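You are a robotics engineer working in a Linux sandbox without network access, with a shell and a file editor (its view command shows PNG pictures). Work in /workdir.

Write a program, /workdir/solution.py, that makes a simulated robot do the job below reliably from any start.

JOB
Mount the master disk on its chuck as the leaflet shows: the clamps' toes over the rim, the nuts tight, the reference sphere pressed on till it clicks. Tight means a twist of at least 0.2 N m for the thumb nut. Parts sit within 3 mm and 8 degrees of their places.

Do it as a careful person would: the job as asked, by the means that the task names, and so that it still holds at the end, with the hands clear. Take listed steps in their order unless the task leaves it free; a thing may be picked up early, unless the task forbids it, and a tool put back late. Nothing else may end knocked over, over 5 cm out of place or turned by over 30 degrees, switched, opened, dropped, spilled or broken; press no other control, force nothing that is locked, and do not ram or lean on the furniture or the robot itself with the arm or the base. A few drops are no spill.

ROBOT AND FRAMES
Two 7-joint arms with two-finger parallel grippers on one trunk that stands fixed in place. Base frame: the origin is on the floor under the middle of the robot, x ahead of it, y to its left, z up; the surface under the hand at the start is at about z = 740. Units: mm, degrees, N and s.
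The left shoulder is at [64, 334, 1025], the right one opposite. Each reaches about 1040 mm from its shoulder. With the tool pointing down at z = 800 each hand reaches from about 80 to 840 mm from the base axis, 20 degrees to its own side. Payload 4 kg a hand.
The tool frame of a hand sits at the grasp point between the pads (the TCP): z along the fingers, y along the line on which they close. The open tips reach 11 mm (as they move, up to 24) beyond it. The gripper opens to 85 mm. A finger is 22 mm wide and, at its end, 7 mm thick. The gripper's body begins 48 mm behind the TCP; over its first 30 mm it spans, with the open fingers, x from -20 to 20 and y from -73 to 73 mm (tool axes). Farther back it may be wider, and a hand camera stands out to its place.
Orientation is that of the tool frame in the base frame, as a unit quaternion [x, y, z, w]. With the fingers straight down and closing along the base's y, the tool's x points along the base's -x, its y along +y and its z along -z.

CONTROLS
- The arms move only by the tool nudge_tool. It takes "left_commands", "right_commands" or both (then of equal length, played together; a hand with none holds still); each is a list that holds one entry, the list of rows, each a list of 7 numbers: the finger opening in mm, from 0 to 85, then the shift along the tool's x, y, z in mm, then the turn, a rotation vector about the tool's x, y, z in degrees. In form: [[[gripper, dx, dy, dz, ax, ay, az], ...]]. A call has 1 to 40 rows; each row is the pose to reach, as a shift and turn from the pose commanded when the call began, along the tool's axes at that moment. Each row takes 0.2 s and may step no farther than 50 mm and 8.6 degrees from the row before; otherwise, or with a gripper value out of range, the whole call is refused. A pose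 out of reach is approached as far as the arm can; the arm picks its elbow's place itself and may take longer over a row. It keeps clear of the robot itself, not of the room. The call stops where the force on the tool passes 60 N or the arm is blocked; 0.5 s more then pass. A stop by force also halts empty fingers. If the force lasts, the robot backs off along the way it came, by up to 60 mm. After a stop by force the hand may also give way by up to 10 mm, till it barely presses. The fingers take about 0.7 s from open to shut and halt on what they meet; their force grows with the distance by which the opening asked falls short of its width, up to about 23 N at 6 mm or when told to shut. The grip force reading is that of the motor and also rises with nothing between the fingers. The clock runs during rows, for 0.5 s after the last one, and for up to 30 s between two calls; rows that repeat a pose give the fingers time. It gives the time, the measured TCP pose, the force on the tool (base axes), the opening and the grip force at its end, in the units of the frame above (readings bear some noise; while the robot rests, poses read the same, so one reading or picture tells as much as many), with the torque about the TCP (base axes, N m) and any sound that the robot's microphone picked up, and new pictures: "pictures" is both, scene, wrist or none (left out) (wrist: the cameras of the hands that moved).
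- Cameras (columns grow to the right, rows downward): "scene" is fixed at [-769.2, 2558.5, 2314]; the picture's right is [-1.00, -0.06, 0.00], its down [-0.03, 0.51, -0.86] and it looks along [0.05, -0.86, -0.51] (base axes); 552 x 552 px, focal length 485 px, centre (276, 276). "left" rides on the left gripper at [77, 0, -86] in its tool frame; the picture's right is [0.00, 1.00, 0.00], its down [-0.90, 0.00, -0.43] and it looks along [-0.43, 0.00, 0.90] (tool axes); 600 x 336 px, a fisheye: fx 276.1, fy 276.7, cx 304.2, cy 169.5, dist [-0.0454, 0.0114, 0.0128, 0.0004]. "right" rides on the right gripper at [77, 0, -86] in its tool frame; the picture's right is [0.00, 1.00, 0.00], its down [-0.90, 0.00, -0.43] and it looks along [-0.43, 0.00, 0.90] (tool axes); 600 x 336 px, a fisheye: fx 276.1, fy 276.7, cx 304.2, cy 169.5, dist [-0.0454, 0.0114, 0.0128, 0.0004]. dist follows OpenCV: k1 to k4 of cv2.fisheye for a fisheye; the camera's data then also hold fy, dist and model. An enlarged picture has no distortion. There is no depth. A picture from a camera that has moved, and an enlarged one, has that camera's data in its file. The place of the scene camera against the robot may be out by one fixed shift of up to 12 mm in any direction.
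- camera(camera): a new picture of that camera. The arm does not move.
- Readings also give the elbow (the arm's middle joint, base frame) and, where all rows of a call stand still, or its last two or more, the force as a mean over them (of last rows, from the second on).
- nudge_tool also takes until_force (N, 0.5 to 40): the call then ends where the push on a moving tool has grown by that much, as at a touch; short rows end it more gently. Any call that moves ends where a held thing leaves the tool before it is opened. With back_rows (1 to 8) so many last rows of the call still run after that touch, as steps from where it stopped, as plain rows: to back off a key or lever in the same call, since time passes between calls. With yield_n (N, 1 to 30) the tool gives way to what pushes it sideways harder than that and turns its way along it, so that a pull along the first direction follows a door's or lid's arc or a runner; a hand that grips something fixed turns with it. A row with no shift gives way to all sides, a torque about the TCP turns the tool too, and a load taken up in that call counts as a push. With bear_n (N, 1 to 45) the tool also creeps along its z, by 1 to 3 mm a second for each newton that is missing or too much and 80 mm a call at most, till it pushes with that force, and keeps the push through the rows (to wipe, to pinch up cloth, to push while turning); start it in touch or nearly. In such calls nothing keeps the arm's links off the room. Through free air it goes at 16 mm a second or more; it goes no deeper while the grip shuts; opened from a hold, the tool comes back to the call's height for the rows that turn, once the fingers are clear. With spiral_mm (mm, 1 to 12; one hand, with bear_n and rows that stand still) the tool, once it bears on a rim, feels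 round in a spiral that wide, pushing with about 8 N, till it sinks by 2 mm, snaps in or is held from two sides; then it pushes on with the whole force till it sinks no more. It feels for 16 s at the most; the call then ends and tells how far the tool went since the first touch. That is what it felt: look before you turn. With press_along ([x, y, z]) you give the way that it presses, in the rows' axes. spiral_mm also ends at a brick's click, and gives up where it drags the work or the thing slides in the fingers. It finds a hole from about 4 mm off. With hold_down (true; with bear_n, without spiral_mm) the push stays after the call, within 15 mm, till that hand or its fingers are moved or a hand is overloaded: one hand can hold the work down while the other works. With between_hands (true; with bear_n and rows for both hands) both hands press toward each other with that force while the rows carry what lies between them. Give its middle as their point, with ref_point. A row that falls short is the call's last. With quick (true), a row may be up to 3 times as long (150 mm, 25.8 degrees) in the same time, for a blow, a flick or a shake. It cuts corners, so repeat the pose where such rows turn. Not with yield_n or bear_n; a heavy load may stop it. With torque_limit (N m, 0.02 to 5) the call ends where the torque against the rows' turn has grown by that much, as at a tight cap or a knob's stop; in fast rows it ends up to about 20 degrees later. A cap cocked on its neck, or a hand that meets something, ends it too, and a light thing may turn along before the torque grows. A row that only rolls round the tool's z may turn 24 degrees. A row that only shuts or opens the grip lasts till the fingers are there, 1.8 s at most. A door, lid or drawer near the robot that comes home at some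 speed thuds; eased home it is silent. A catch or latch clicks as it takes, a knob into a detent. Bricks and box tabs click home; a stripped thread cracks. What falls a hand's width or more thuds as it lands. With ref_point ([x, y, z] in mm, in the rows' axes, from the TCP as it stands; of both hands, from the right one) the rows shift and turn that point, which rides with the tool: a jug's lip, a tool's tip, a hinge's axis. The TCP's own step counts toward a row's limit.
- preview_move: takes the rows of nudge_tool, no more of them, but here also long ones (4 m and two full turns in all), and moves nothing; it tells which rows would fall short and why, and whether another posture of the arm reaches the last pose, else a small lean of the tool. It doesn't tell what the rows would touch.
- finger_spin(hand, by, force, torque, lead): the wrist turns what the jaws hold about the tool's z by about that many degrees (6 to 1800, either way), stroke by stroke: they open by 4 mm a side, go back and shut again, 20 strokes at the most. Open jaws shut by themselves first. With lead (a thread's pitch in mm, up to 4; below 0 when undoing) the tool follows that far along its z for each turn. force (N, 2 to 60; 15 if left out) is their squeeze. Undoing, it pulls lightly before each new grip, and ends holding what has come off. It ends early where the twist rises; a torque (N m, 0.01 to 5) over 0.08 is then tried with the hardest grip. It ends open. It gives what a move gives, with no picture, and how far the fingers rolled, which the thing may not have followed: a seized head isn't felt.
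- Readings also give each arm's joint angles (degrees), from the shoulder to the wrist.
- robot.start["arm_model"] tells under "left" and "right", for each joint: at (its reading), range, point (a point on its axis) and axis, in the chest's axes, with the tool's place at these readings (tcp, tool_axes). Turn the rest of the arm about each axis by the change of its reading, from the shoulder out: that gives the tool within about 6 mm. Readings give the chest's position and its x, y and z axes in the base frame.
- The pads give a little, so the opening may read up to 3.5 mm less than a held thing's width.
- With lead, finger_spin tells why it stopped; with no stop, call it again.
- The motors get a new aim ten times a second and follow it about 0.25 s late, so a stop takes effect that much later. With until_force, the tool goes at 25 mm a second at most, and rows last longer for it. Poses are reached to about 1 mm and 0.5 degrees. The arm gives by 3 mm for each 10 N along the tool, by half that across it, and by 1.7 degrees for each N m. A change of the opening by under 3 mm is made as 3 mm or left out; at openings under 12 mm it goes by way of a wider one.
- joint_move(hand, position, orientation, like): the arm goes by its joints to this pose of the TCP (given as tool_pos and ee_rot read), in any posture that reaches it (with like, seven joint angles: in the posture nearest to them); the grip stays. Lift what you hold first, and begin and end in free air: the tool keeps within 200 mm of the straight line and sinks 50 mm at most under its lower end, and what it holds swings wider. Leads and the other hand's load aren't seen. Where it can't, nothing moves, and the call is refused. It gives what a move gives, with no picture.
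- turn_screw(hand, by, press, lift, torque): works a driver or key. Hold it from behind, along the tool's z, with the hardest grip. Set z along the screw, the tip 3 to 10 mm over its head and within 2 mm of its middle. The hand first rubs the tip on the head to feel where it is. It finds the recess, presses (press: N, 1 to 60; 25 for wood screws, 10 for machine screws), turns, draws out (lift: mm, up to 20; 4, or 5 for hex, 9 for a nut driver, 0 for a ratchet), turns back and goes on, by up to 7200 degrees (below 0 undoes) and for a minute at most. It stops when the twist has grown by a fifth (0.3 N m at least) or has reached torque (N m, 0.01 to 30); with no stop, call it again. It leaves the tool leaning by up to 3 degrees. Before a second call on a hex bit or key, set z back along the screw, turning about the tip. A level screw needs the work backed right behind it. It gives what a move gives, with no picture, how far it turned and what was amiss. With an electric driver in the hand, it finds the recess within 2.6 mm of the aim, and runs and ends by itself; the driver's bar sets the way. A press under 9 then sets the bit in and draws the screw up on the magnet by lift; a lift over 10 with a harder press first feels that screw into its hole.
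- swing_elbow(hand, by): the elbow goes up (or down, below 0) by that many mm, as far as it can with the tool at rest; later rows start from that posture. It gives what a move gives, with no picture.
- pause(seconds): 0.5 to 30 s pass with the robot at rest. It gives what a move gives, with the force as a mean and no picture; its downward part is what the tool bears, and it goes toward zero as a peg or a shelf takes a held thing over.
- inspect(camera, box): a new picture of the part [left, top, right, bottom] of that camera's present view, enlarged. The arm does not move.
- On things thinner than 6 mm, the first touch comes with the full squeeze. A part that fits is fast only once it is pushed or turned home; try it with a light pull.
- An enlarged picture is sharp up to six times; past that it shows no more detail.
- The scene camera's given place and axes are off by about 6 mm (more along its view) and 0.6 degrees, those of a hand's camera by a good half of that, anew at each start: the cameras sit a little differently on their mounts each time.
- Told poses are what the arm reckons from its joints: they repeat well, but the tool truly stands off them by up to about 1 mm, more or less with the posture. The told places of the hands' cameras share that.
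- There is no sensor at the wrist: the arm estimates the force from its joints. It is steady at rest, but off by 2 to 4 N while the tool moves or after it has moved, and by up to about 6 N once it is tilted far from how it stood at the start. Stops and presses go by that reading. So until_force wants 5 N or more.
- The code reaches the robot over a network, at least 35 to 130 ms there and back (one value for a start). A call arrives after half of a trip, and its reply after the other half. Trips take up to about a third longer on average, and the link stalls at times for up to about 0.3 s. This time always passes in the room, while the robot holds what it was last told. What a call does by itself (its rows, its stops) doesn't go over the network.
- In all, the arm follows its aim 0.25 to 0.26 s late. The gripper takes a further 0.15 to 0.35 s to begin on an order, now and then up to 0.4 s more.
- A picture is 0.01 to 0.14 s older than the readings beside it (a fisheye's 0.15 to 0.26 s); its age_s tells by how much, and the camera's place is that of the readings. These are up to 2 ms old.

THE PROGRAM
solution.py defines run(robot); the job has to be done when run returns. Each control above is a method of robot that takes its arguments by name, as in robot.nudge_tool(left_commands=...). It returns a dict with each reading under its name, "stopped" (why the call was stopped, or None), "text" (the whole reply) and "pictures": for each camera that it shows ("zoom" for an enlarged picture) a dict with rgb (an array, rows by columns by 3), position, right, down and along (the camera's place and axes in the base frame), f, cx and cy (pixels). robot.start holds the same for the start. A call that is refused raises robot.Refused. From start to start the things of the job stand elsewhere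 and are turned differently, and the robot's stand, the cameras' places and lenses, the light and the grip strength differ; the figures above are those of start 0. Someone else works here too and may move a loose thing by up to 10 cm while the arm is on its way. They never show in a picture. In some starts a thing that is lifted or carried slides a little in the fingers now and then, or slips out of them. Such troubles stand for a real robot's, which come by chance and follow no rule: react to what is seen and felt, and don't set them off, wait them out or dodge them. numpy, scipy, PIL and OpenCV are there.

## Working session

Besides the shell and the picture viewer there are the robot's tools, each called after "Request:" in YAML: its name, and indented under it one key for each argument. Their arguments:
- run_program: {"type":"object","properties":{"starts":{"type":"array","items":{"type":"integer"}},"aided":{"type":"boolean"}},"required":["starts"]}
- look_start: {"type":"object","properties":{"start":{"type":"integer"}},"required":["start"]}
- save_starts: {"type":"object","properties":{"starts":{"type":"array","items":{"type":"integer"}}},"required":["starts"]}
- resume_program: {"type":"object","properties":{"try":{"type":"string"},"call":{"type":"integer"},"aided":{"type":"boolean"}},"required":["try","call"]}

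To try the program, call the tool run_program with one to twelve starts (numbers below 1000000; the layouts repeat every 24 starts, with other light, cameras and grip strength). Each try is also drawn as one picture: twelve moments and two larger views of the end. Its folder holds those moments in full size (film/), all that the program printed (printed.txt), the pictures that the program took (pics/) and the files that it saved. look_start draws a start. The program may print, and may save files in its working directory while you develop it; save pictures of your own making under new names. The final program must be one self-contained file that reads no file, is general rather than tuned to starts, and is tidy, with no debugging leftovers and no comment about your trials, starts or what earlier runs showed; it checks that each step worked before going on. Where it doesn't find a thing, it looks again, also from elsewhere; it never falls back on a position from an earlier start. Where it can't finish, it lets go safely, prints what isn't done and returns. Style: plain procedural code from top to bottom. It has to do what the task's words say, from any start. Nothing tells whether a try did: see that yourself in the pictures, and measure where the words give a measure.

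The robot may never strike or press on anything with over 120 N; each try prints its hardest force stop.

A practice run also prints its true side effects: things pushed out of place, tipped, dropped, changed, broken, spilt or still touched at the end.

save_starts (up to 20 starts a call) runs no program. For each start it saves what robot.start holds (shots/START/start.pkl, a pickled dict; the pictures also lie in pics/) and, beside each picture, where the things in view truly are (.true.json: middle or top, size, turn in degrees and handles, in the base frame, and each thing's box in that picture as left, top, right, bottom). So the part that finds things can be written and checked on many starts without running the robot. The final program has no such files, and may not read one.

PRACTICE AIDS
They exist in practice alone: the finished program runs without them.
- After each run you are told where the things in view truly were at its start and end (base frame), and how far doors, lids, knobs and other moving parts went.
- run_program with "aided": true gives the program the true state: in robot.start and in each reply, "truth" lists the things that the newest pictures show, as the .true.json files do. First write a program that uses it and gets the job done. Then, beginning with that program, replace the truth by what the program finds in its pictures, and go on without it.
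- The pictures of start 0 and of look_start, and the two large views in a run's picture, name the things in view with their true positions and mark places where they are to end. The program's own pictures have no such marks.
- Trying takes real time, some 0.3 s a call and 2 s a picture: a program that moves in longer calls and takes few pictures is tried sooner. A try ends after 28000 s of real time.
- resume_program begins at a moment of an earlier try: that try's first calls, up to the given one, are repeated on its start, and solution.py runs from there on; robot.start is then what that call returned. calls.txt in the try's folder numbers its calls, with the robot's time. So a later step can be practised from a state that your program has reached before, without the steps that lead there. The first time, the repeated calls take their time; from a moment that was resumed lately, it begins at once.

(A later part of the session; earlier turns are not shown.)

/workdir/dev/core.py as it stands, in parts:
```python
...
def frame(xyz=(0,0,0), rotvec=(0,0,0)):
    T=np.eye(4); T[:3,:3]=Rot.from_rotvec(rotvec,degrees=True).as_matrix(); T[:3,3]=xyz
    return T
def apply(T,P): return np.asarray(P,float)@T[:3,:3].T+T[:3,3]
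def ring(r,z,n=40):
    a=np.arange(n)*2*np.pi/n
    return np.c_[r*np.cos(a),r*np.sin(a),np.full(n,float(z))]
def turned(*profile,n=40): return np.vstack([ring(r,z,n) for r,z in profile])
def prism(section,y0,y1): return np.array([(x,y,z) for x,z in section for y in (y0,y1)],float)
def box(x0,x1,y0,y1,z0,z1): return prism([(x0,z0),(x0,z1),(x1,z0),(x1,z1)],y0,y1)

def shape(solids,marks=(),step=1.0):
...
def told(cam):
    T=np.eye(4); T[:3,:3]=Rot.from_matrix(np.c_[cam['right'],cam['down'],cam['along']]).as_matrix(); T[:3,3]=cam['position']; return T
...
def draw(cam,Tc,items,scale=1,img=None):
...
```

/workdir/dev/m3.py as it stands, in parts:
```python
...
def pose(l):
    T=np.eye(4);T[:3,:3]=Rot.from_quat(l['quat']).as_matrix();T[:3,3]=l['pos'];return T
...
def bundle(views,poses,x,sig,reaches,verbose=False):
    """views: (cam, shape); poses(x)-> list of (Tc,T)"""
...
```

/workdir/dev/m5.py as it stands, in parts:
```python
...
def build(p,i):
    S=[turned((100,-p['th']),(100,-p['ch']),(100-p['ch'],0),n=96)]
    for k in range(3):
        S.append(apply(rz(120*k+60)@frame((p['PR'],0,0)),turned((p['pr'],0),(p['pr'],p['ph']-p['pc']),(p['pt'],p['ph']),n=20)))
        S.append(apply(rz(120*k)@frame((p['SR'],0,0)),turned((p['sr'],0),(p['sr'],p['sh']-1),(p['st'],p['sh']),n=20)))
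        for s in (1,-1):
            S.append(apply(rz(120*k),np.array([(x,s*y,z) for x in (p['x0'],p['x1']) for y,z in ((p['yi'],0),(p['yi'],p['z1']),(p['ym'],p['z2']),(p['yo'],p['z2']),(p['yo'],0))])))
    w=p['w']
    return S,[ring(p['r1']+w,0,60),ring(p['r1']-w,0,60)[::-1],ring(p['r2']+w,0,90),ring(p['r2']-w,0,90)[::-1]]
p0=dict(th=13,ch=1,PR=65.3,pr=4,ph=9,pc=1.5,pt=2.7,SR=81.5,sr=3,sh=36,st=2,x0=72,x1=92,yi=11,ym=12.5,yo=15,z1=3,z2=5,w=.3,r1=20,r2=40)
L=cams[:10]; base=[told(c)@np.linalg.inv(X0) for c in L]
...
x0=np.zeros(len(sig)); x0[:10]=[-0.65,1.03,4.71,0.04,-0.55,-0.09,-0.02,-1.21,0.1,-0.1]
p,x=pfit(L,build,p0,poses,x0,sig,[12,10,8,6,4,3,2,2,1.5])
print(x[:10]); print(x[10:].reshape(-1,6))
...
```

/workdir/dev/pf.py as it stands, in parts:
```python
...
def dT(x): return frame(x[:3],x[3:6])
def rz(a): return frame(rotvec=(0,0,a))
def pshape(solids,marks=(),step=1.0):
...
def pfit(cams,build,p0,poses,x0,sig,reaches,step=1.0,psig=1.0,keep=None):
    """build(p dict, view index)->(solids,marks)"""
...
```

View /workdir/pics/m0.png

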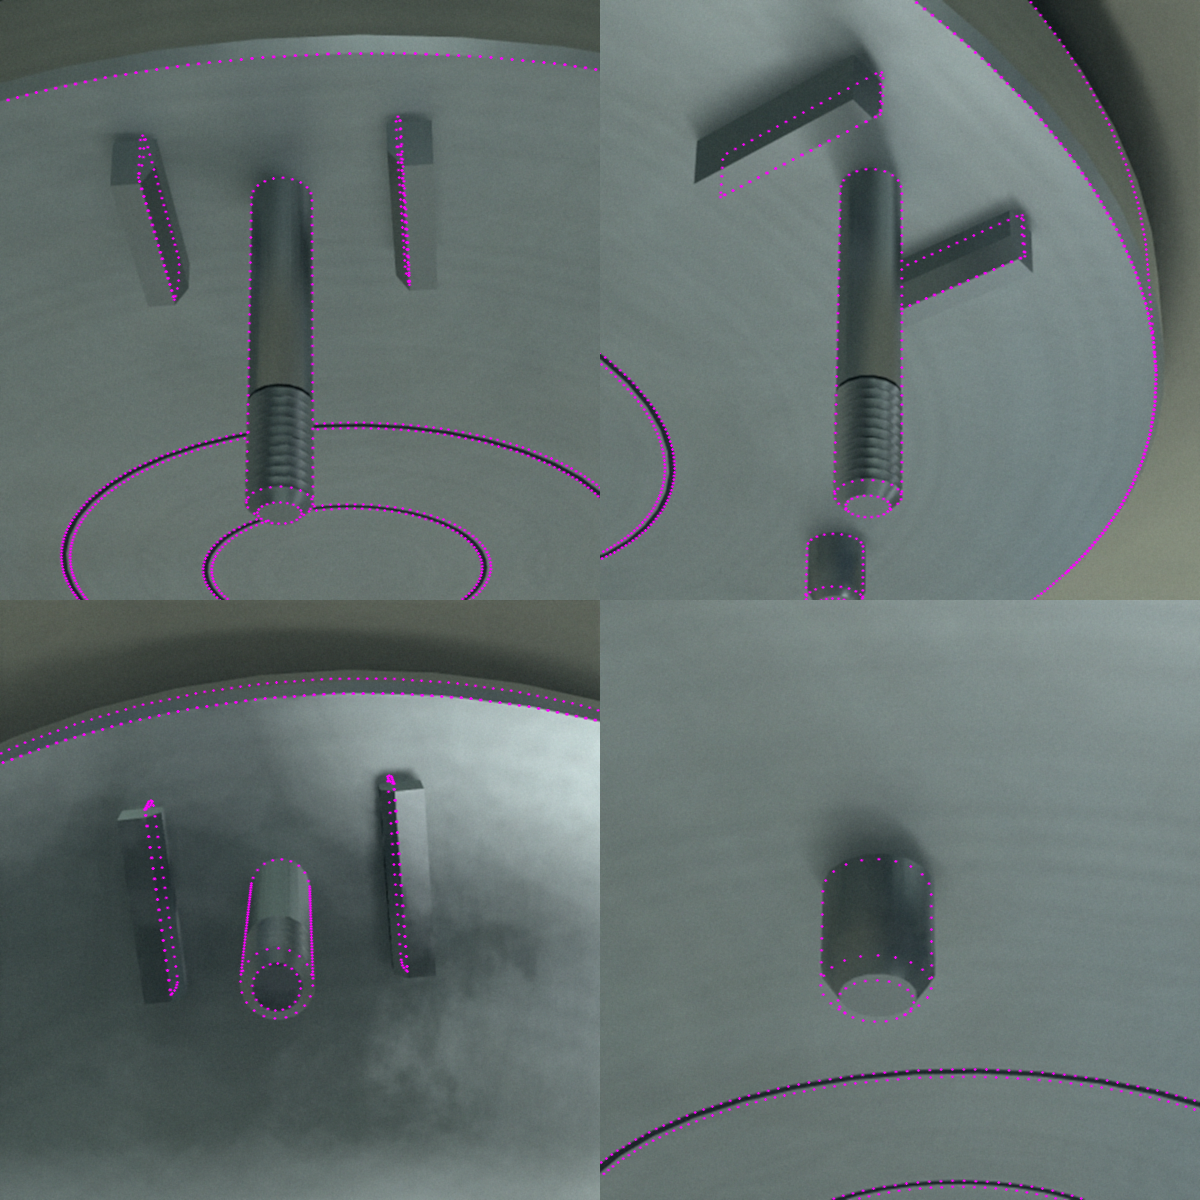

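```bash
cd /workdir/dev; export OMP_NUM_THREADS=1; python3 - <<'E'
s=open('m5.py').read()
s=s.replace("p0=dict(th=13,ch=1,PR=65.3,pr=4,ph=9,pc=1.5,pt=2.7,SR=81.5,sr=3,sh=36,st=2,x0=72,x1=92,yi=11,ym=12.5,yo=15,z1=3,z2=5,w=.3,r1=20,r2=40)",
"p0=dict(R=100,th=15,ch=1,PR=65.5,pr=4,ph=9,pc=1.5,pt=2.7,SR=81,sr=3,sh=34.5,st=2,x0=71,x1=91,yi=10.4,ym=11.7,yo=14.4,z1=3,z2=5,w=.3,r1=20)")
s=s.replace("p['r2']","40").replace("turned((100,-p['th']),(100,-p['ch']),(100-p['ch'],0),n=96)","turned((p['R'],-p['th']),(p['R'],-p['ch']),(p['R']-p['ch'],0),n=96)")
s=s.replace("p,x=pfit(L,build,p0,poses,x0,sig,[12,10,8,6,4,3,2,2,1.5])","x0[8]=2;x0[2]=3\np,x=pfit(L,build,p0,poses,x0,sig,[14,10,7,5,3,2],psig=1e-3,step=1.5)\np,x=pfit(L,build,p0,poses,x,sig,[3,2,2,1.5,1.5],psig=.5,step=1.)")
open('m5.py','w').write(s)
E
time python3 m5.py
```

```text
{'R': 100.0, 'th': 15.0, 'ch': 1.0, 'PR': 65.5, 'pr': 4.0, 'ph': 9.0, 'pc': 1.5, 'pt': 2.7, 'SR': 81.0, 'sr': 3.0, 'sh': 34.5, 'st': 2.0, 'x0': 71.0, 'x1': 91.0, 'yi': 10.4, 'ym': 11.7, 'yo': 14.4, 'z1': 3.0, 'z2': 5.0, 'w': 0.3, 'r1': 20.0} med res 0.48
{'R': 99.13, 'th': 14.99, 'ch': -0.0, 'PR': 65.56, 'pr': 3.92, 'ph': 8.61, 'pc': 0.69, 'pt': 2.64, 'SR': 81.18, 'sr': 2.92, 'sh': 34.26, 'st': 1.95, 'x0': 72.02, 'x1': 90.19, 'yi': 10.41, 'ym': 11.74, 'yo': 14.49, 'z1': 2.4, 'z2': 4.95, 'w': 0.61, 'r1': 20.0} med res 0.14
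[-1.63  1.17  4.65  0.12 -0.41 -0.07  0.15 -0.97  1.54 -0.13]
[[ 0.12 -0.25 -0.18 -0.12 -0.09 -0.  ]
 [ 0.02 -0.1  -0.25  0.1  -0.03  0.01]
 [ 0.07  0.11  0.07  0.12  0.19  0.03]
 [-0.07 -0.3   0.1  -0.15  0.18  0.02]
 [ 0.11  0.04  0.13  0.13  0.19  0.01]
 [ 0.06 -0.3  -0.04  0.08 -0.06  0.02]
 [ 0.03 -0.03  0.08 -0.18 -0.19  0.01]
 [-0.1   0.48  0.31 -0.03 -0.12 -0.1 ]
 [-0.22  0.39  0.33  0.04 -0.01  0.06]
 [-0.04 -0.04 -0.52  0.02 -0.05 -0.04]]
real	1m17.111s
user	1m14.445s
sys	0m0.547s
```

View /workdir/pics/m0.png

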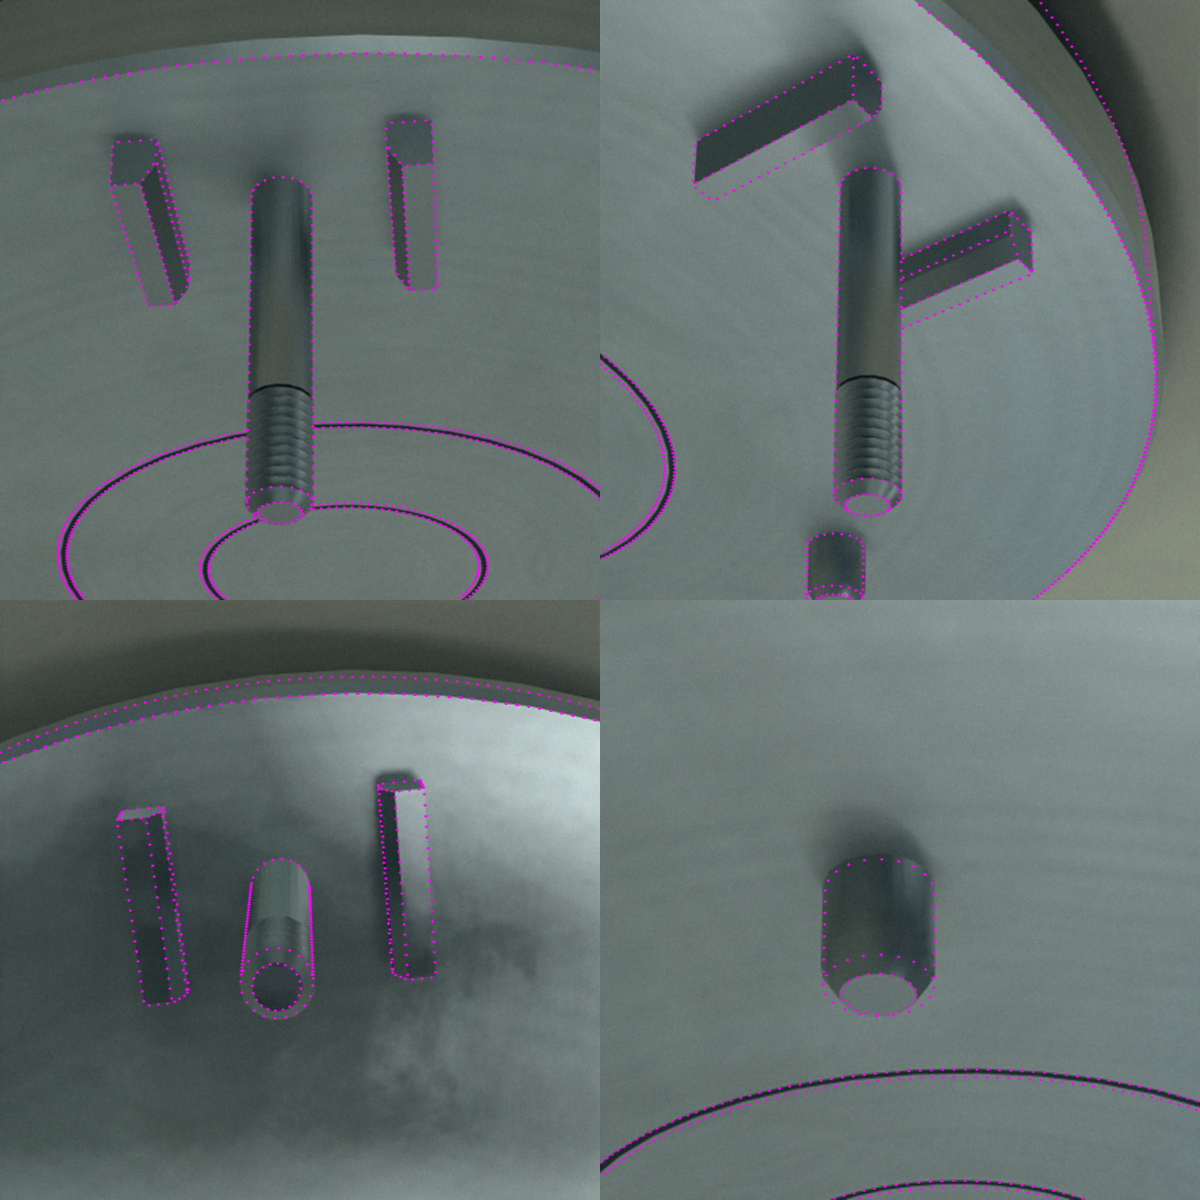

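```bash
cd /workdir/dev; export OMP_NUM_THREADS=1; cat > m6.py <<'E'
from m3 import *
def plate3():
    S=[turned((100,0),(100,14),(99,15),n=64)]
    for k in range(3):
        S.append(apply(rz(120*k+60)@frame((65.5,0,0)),turned((3.95,15),(3.95,22.5),(2.65,24),n=16)))
        S.append(apply(rz(120*k)@frame((81,0,0)),turned((2.95,15),(2.95,49),(1.95,50),n=16)))
        for s in (1,-1):
            S.append(apply(rz(120*k),np.array([(x,s*y,z) for x in (72,90) for y,z in ((10.4,15),(10.4,17.5),(11.7,20),(14.4,20),(14.4,15))])))
    w=.5
    return shape(S,[ring(19.97+w,15.3,60),ring(19.97-w,15.3,60)[::-1],ring(39.95+w,15.3,90),ring(39.95-w,15.3,90)[::-1]],step=2)
if __name__=='__main__':
  out={}
  for s,yaw in ((1,-87),(3,-83),(5,-82)):
    log=pickle.load(open(f'../runs/009_start{s}/log.pkl','rb'))
    L=log[4:]; C=L[0]['C']
    Xs=[np.linalg.inv(pose(l))@told(l['cam']) for l in L]
    X0=frame(np.mean([X[:3,3] for X in Xs],0),Rot.from_matrix([X[:3,:3] for X in Xs]).mean().as_rotvec(degrees=True))
    sh=plate3()
    for mode in ('tool','cam'):
        base=[pose(l) if mode=='tool' else told(l['cam'])@np.linalg.inv(X0) for l in L]
        def poses(x):
            X=dT(x[:6])@X0; T=frame([C[0]+x[6],C[1]+x[7],740+x[8]],(0,0,yaw+90+x[9]))
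            return [(b@dT(x[10+6*i:16+6*i])@X,T) for i,b in enumerate(base)]
        sig=np.array([3]*3+[.5]*3+[3,3,.3,5]+([.3]*3+[.1]*3)*len(L))
        x,M,R=bundle([(l['cam'],sh) for l in L],poses,np.zeros(len(sig)),sig,[14,10,6,4,2,2,1.5])
        print(mode,x[:10],x[10:].reshape(-1,6).std(0))
        out[s,mode]=dT(x[:6])@X0
  pickle.dump(out,open('cal.pkl','wb'))
E
python3 m6.py
cat > m7.py <<'E'
from pf import *
cal=pickle.load(open('cal.pkl','rb'))
ims=[]
for s in (1,3,5):
    log=pickle.load(open(f'../runs/009_start{s}/log.pkl','rb'))
    row=[]
    for l in (log[0],log[2],log[3]):
        g=l['gap']; tip=24.3-13.3*(g/85)**2
        f=shape([box(-11,11,g/2,g/2+7.5,tip-37.5,tip),box(-11,11,-g/2-7.5,-g/2,tip-37.5,tip)])
        c=dict(l['cam']); c['rgb']=(255*(c['rgb']/255.)**0.6).astype(np.uint8)
        row.append(draw(c,cal[s,'tool'],[(f,np.eye(4),())]))
    ims.append(np.hstack(row))
Image.fromarray(np.vstack(ims[:2])).save('../pics/m0.png')
E
python3 m7.py
```

```text
tool [ 0.27 -0.93  4.93 -0.29 -0.22 -0.12 -0.05 -0.9   0.05  0.4 ] [0.14 0.13 0.08 0.02 0.07 0.03]
cam [ 0.29 -1.    5.01 -0.31 -0.23 -0.06  0.25 -1.11  0.05  0.34] [0.12 0.06 0.16 0.03 0.04 0.02]
tool [ 5.08  0.19 -9.87 -0.05 -0.55  0.07  0.63  0.16 -0.1  -0.43] [0.09 0.09 0.13 0.04 0.04 0.05]
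cam [ 5.1   0.18 -9.88 -0.06 -0.55  0.06  1.37  0.43 -0.1  -0.43] [0.09 0.08 0.17 0.04 0.05 0.02]
tool [-0.07 -1.05 -2.59  0.39 -0.59 -0.09 -0.17  0.26 -0.03  0.53] [0.1  0.15 0.11 0.03 0.04 0.03]
cam [-0.07 -1.12 -2.58  0.38 -0.59 -0.07  0.43  0.39 -0.03  0.51] [0.09 0.06 0.17 0.03 0.01 0.01]
```

View /workdir/pics/m0.png

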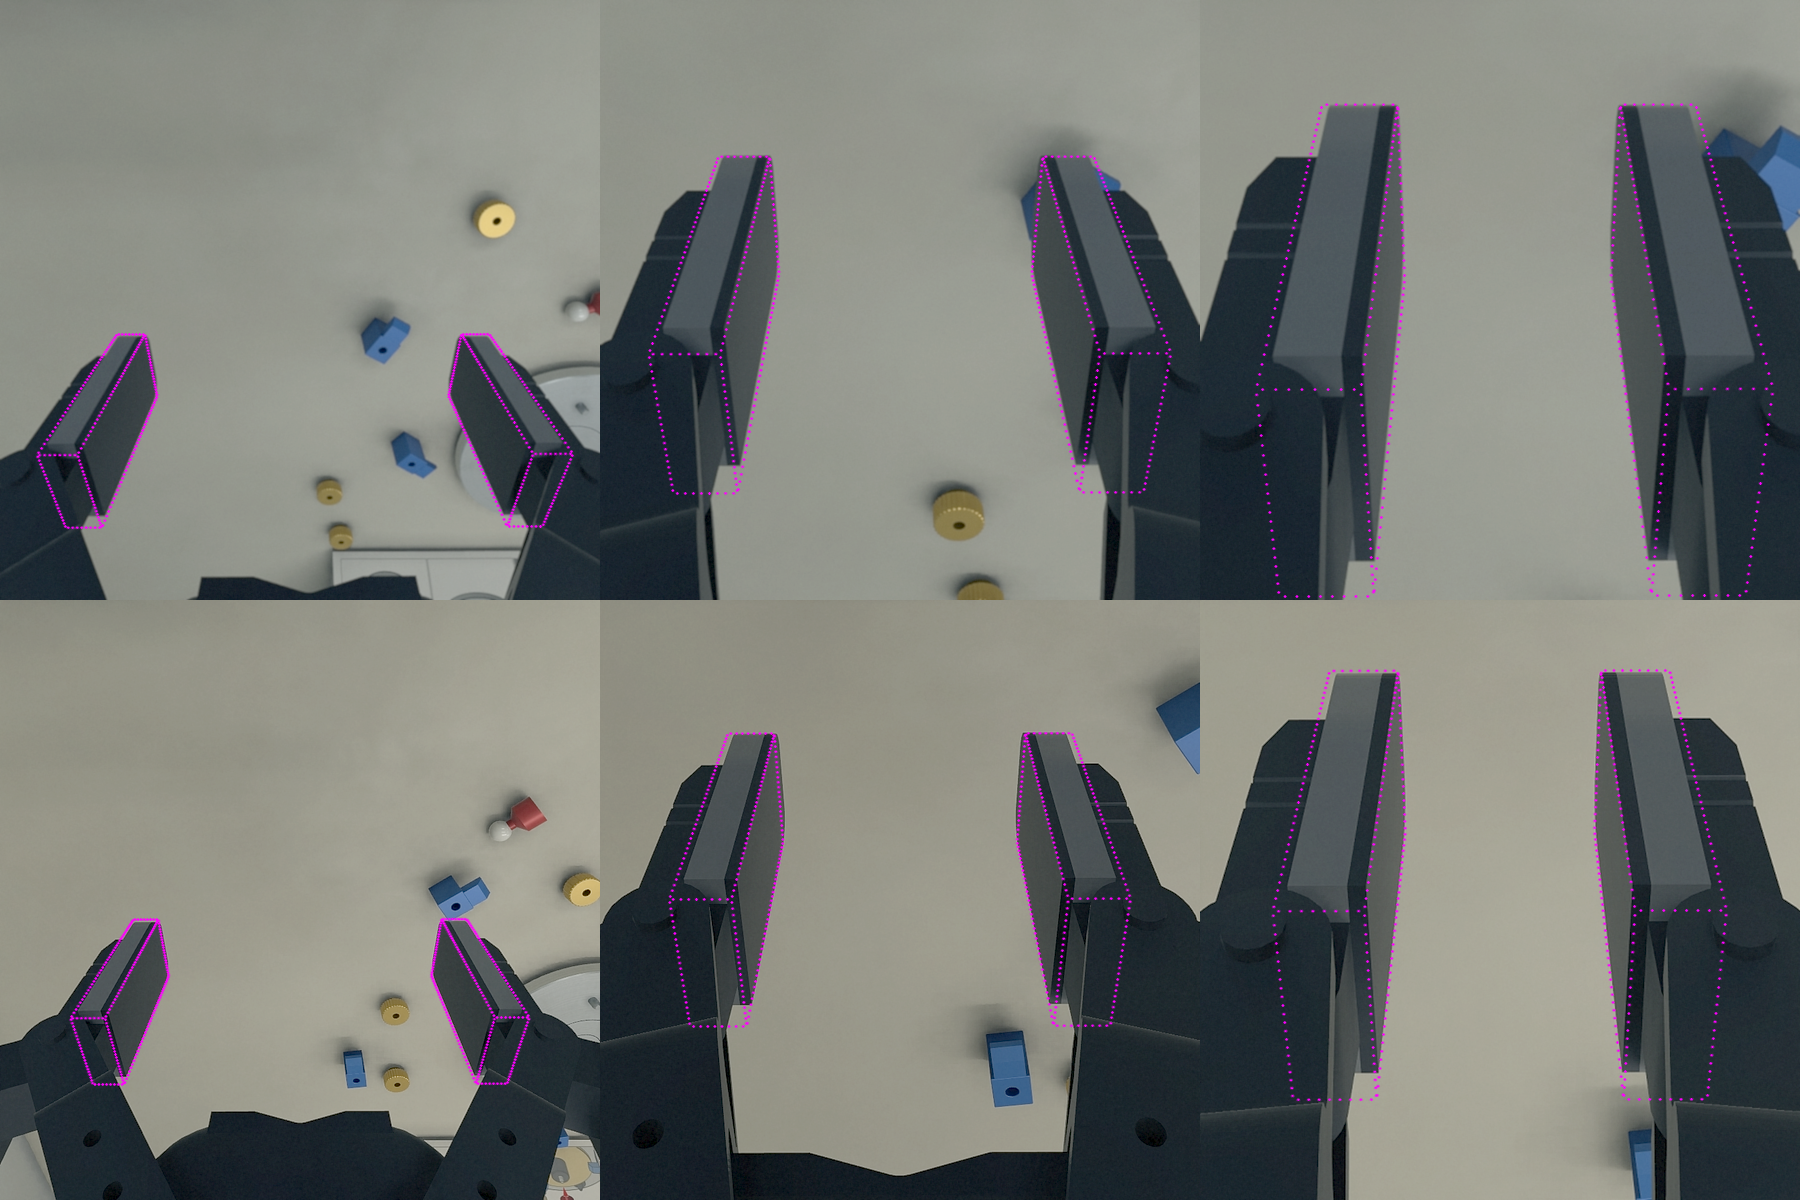

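```bash
cd /workdir/dev; export OMP_NUM_THREADS=1; cat > m8.py <<'E'
from pf import *
import json
D,_=pickle.load(open('cal0.pkl','rb'))
def load(run,n):
    c=json.load(open(f'../runs/{run}/pics/{n}_zoom.json')); c['rgb']=np.array(Image.open(f'../runs/{run}/pics/{n}_zoom.png').convert('RGB')); return c
def ball(r,z): return np.vstack([ring(r*np.cos(a),z+r*np.sin(a),24) for a in np.radians(np.arange(-82.5,90,15))])
allims=[]
def do(names,build,p0,Ts,free,reach=(30,20,12,8,5),gamma=.7,psig=.7):
    cams=[load('006_start0',n) if isinstance(n,str) else n for n in names]
    def poses(x): return [(told(c)@D,frame(x[6*i:6*i+3])@frame(T[:3,3])@frame(rotvec=x[6*i+3:6*i+6])@frame(-T[:3,3])@T) for i,(c,T) in enumerate(zip(cams,Ts))]
    sig=np.tile(free,len(cams)).astype(float)
    p,x=pfit(cams,build,p0,poses,np.zeros(len(sig)),sig,reach,psig=1e-3,step=.5)
    p,x=pfit(cams,build,p0,poses,x,sig,[8,6,4,3,3,2,2],psig=psig,step=.5); print(x.reshape(-1,6))
    P=poses(x)
    for i,c in enumerate(cams):
        c=dict(c); c['rgb']=(255*(c['rgb']/255.)**gamma).astype(np.uint8)
        allims.append(draw(c,P[i][0],[(pshape(*build(p,i)),P[i][1],())]))
F=[2,2,.2,1e-3,1e-3,3]
def rest(p,i): return [turned((p['r'],0),(p['r'],p['h'])),turned((p['r1'],p['h']),(p['r1'],p['h1']),(p['r2'],p['h2']),n=24)],[]
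do(['026'],rest,dict(r=11,h=14,r1=5,h1=17,r2=2.3,h2=24),[frame((471,-362,740))],F)
def nut(p,i): return [turned((p['r'],p['h0']),(p['r'],p['h1']),(p['r2'],p['h2'])),turned((p['r0'],0),(p['r0'],p['h0']),n=24)],[ring(p['rh'],p['h2'],24)]
do(['023','015'],nut,dict(r=12.7,h0=4,h1=14,r2=12,h2=15,r0=8,rh=3.2),[frame((463,-540,740)),frame((742,-569,740))],F)
def clamp(p,i): return [box(-p['x0'],p['x1'],-p['w'],p['w'],0,p['h']),prism([(-p['x0'],p['z0']),(-p['x2'],p['z0']),(-p['x2'],p['z1']),(-p['x3'],p['z2']),(-p['x0'],p['z2'])],-p['w2'],p['w2'])],[ring(p['rh'],p['h'],24)]
def cT(x,y,a): return frame((x,y,740),(0,0,a))@frame((8.5,0,0))
do(['010','014','027'],clamp,dict(x0=11,x1=11,w=10,h=27,z0=18,z1=21,z2=26,x2=28,x3=23,w2=8,rh=3.8),[cT(552,-428,175),cT(558,-622,25),cT(552,-428,175)],F)
def sph(p,i): return [turned((p['r'],0),(p['r'],p['h']),(p['rn'],p['h1'])),turned((p['rn'],p['h1']),(p['rn'],p['zb']),n=24),ball(p['rb'],p['zb'])],[]
T=frame((662,-568,750),(0,0,-178))@frame(rotvec=(0,100,0))@frame((0,0,-19))
do(['019'],sph,dict(r=11,h=15,rn=4,h1=20,rb=8,zb=30),[T],[2,2,.3,3,3,3])
def disk(p,i): return [turned((60,0),(60,p['t']-.7),(59.3,p['t']),n=64),turned((p['r'],p['t']),(p['r'],p['h']-1),(p['r']-1,p['h'])),turned((p['rp'],p['h']),(p['rp'],p['hp']-2),(p['rt'],p['hp']),n=24)],[]
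log=pickle.load(open('../runs/007_start0/log.pkl','rb'))
T=frame((787,-154,762),(-2.4,4.4,0))@frame((0,0,-17.5))
do(['031',log[11][3]],disk,dict(t=4,r=14,h=27,rp=4,hp=35,rt=2.5),[T,T],[2,2,1,1,1,1e-3])
Image.fromarray(np.vstack([np.hstack(allims[k:k+3]) for k in (0,3,6)])).save('../pics/m0.png')
E
time python3 m8.py
```

```text
{'r': 11.0, 'h': 14.0, 'r1': 5.0, 'h1': 17.0, 'r2': 2.3, 'h2': 24.0} med res 0.95
{'r': 10.9, 'h': 13.84, 'r1': 4.93, 'h1': 16.89, 'r2': 2.19, 'h2': 23.76} med res 0.21
[[-1.68 -0.77 -0.48 -0.   -0.   -0.37]]
{'r': 12.7, 'h0': 4.0, 'h1': 14.0, 'r2': 12.0, 'h2': 15.0, 'r0': 8.0, 'rh': 3.2} med res 1.93
{'r': 13.12, 'h0': 5.26, 'h1': 14.25, 'r2': 12.33, 'h2': 14.81, 'r0': 7.98, 'rh': 3.25} med res 0.37
[[-1.44 -0.4  -0.02 -0.    0.   -0.78]
 [-3.72 -0.67  0.04 -0.    0.    0.3 ]]
{'x0': 11.0, 'x1': 11.0, 'w': 10.0, 'h': 27.0, 'z0': 18.0, 'z1': 21.0, 'z2': 26.0, 'x2': 28.0, 'x3': 23.0, 'w2': 8.0, 'rh': 3.8} med res 1.17
{'x0': 10.8, 'x1': 10.78, 'w': 9.83, 'h': 26.43, 'z0': 19.11, 'z1': 22.07, 'z2': 26.65, 'x2': 27.66, 'x3': 22.73, 'w2': 7.93, 'rh': 3.52} med res 0.26
[[-1.14 -1.13  0.34  0.   -0.   -0.58]
 [-1.51  0.11 -0.2   0.    0.   -0.16]
 [-2.19 -0.94 -0.38 -0.   -0.   -0.74]]
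{'r': 11.0, 'h': 15.0, 'rn': 4.0, 'h1': 20.0, 'rb': 8.0, 'zb': 30.0} med res 1.39
{'r': 10.88, 'h': 13.89, 'rn': 3.92, 'h1': 18.82, 'rb': 7.97, 'zb': 29.72} med res 0.16
[[-0.92 -1.55 -0.24 -1.33 -0.1  -0.09]]
{'t': 4.0, 'r': 14.0, 'h': 27.0, 'rp': 4.0, 'hp': 35.0, 'rt': 2.5} med res 0.57
{'t': 4.49, 'r': 14.92, 'h': 26.39, 'rp': 4.03, 'hp': 34.43, 'rt': 2.65} med res 0.21
[[-0.27 -0.59 -0.58  0.34 -0.08  0.  ]
 [-0.71 -0.85 -0.29  0.32  0.02  0.  ]]
real	0m21.381s
user	0m20.508s
sys	0m0.421s
```

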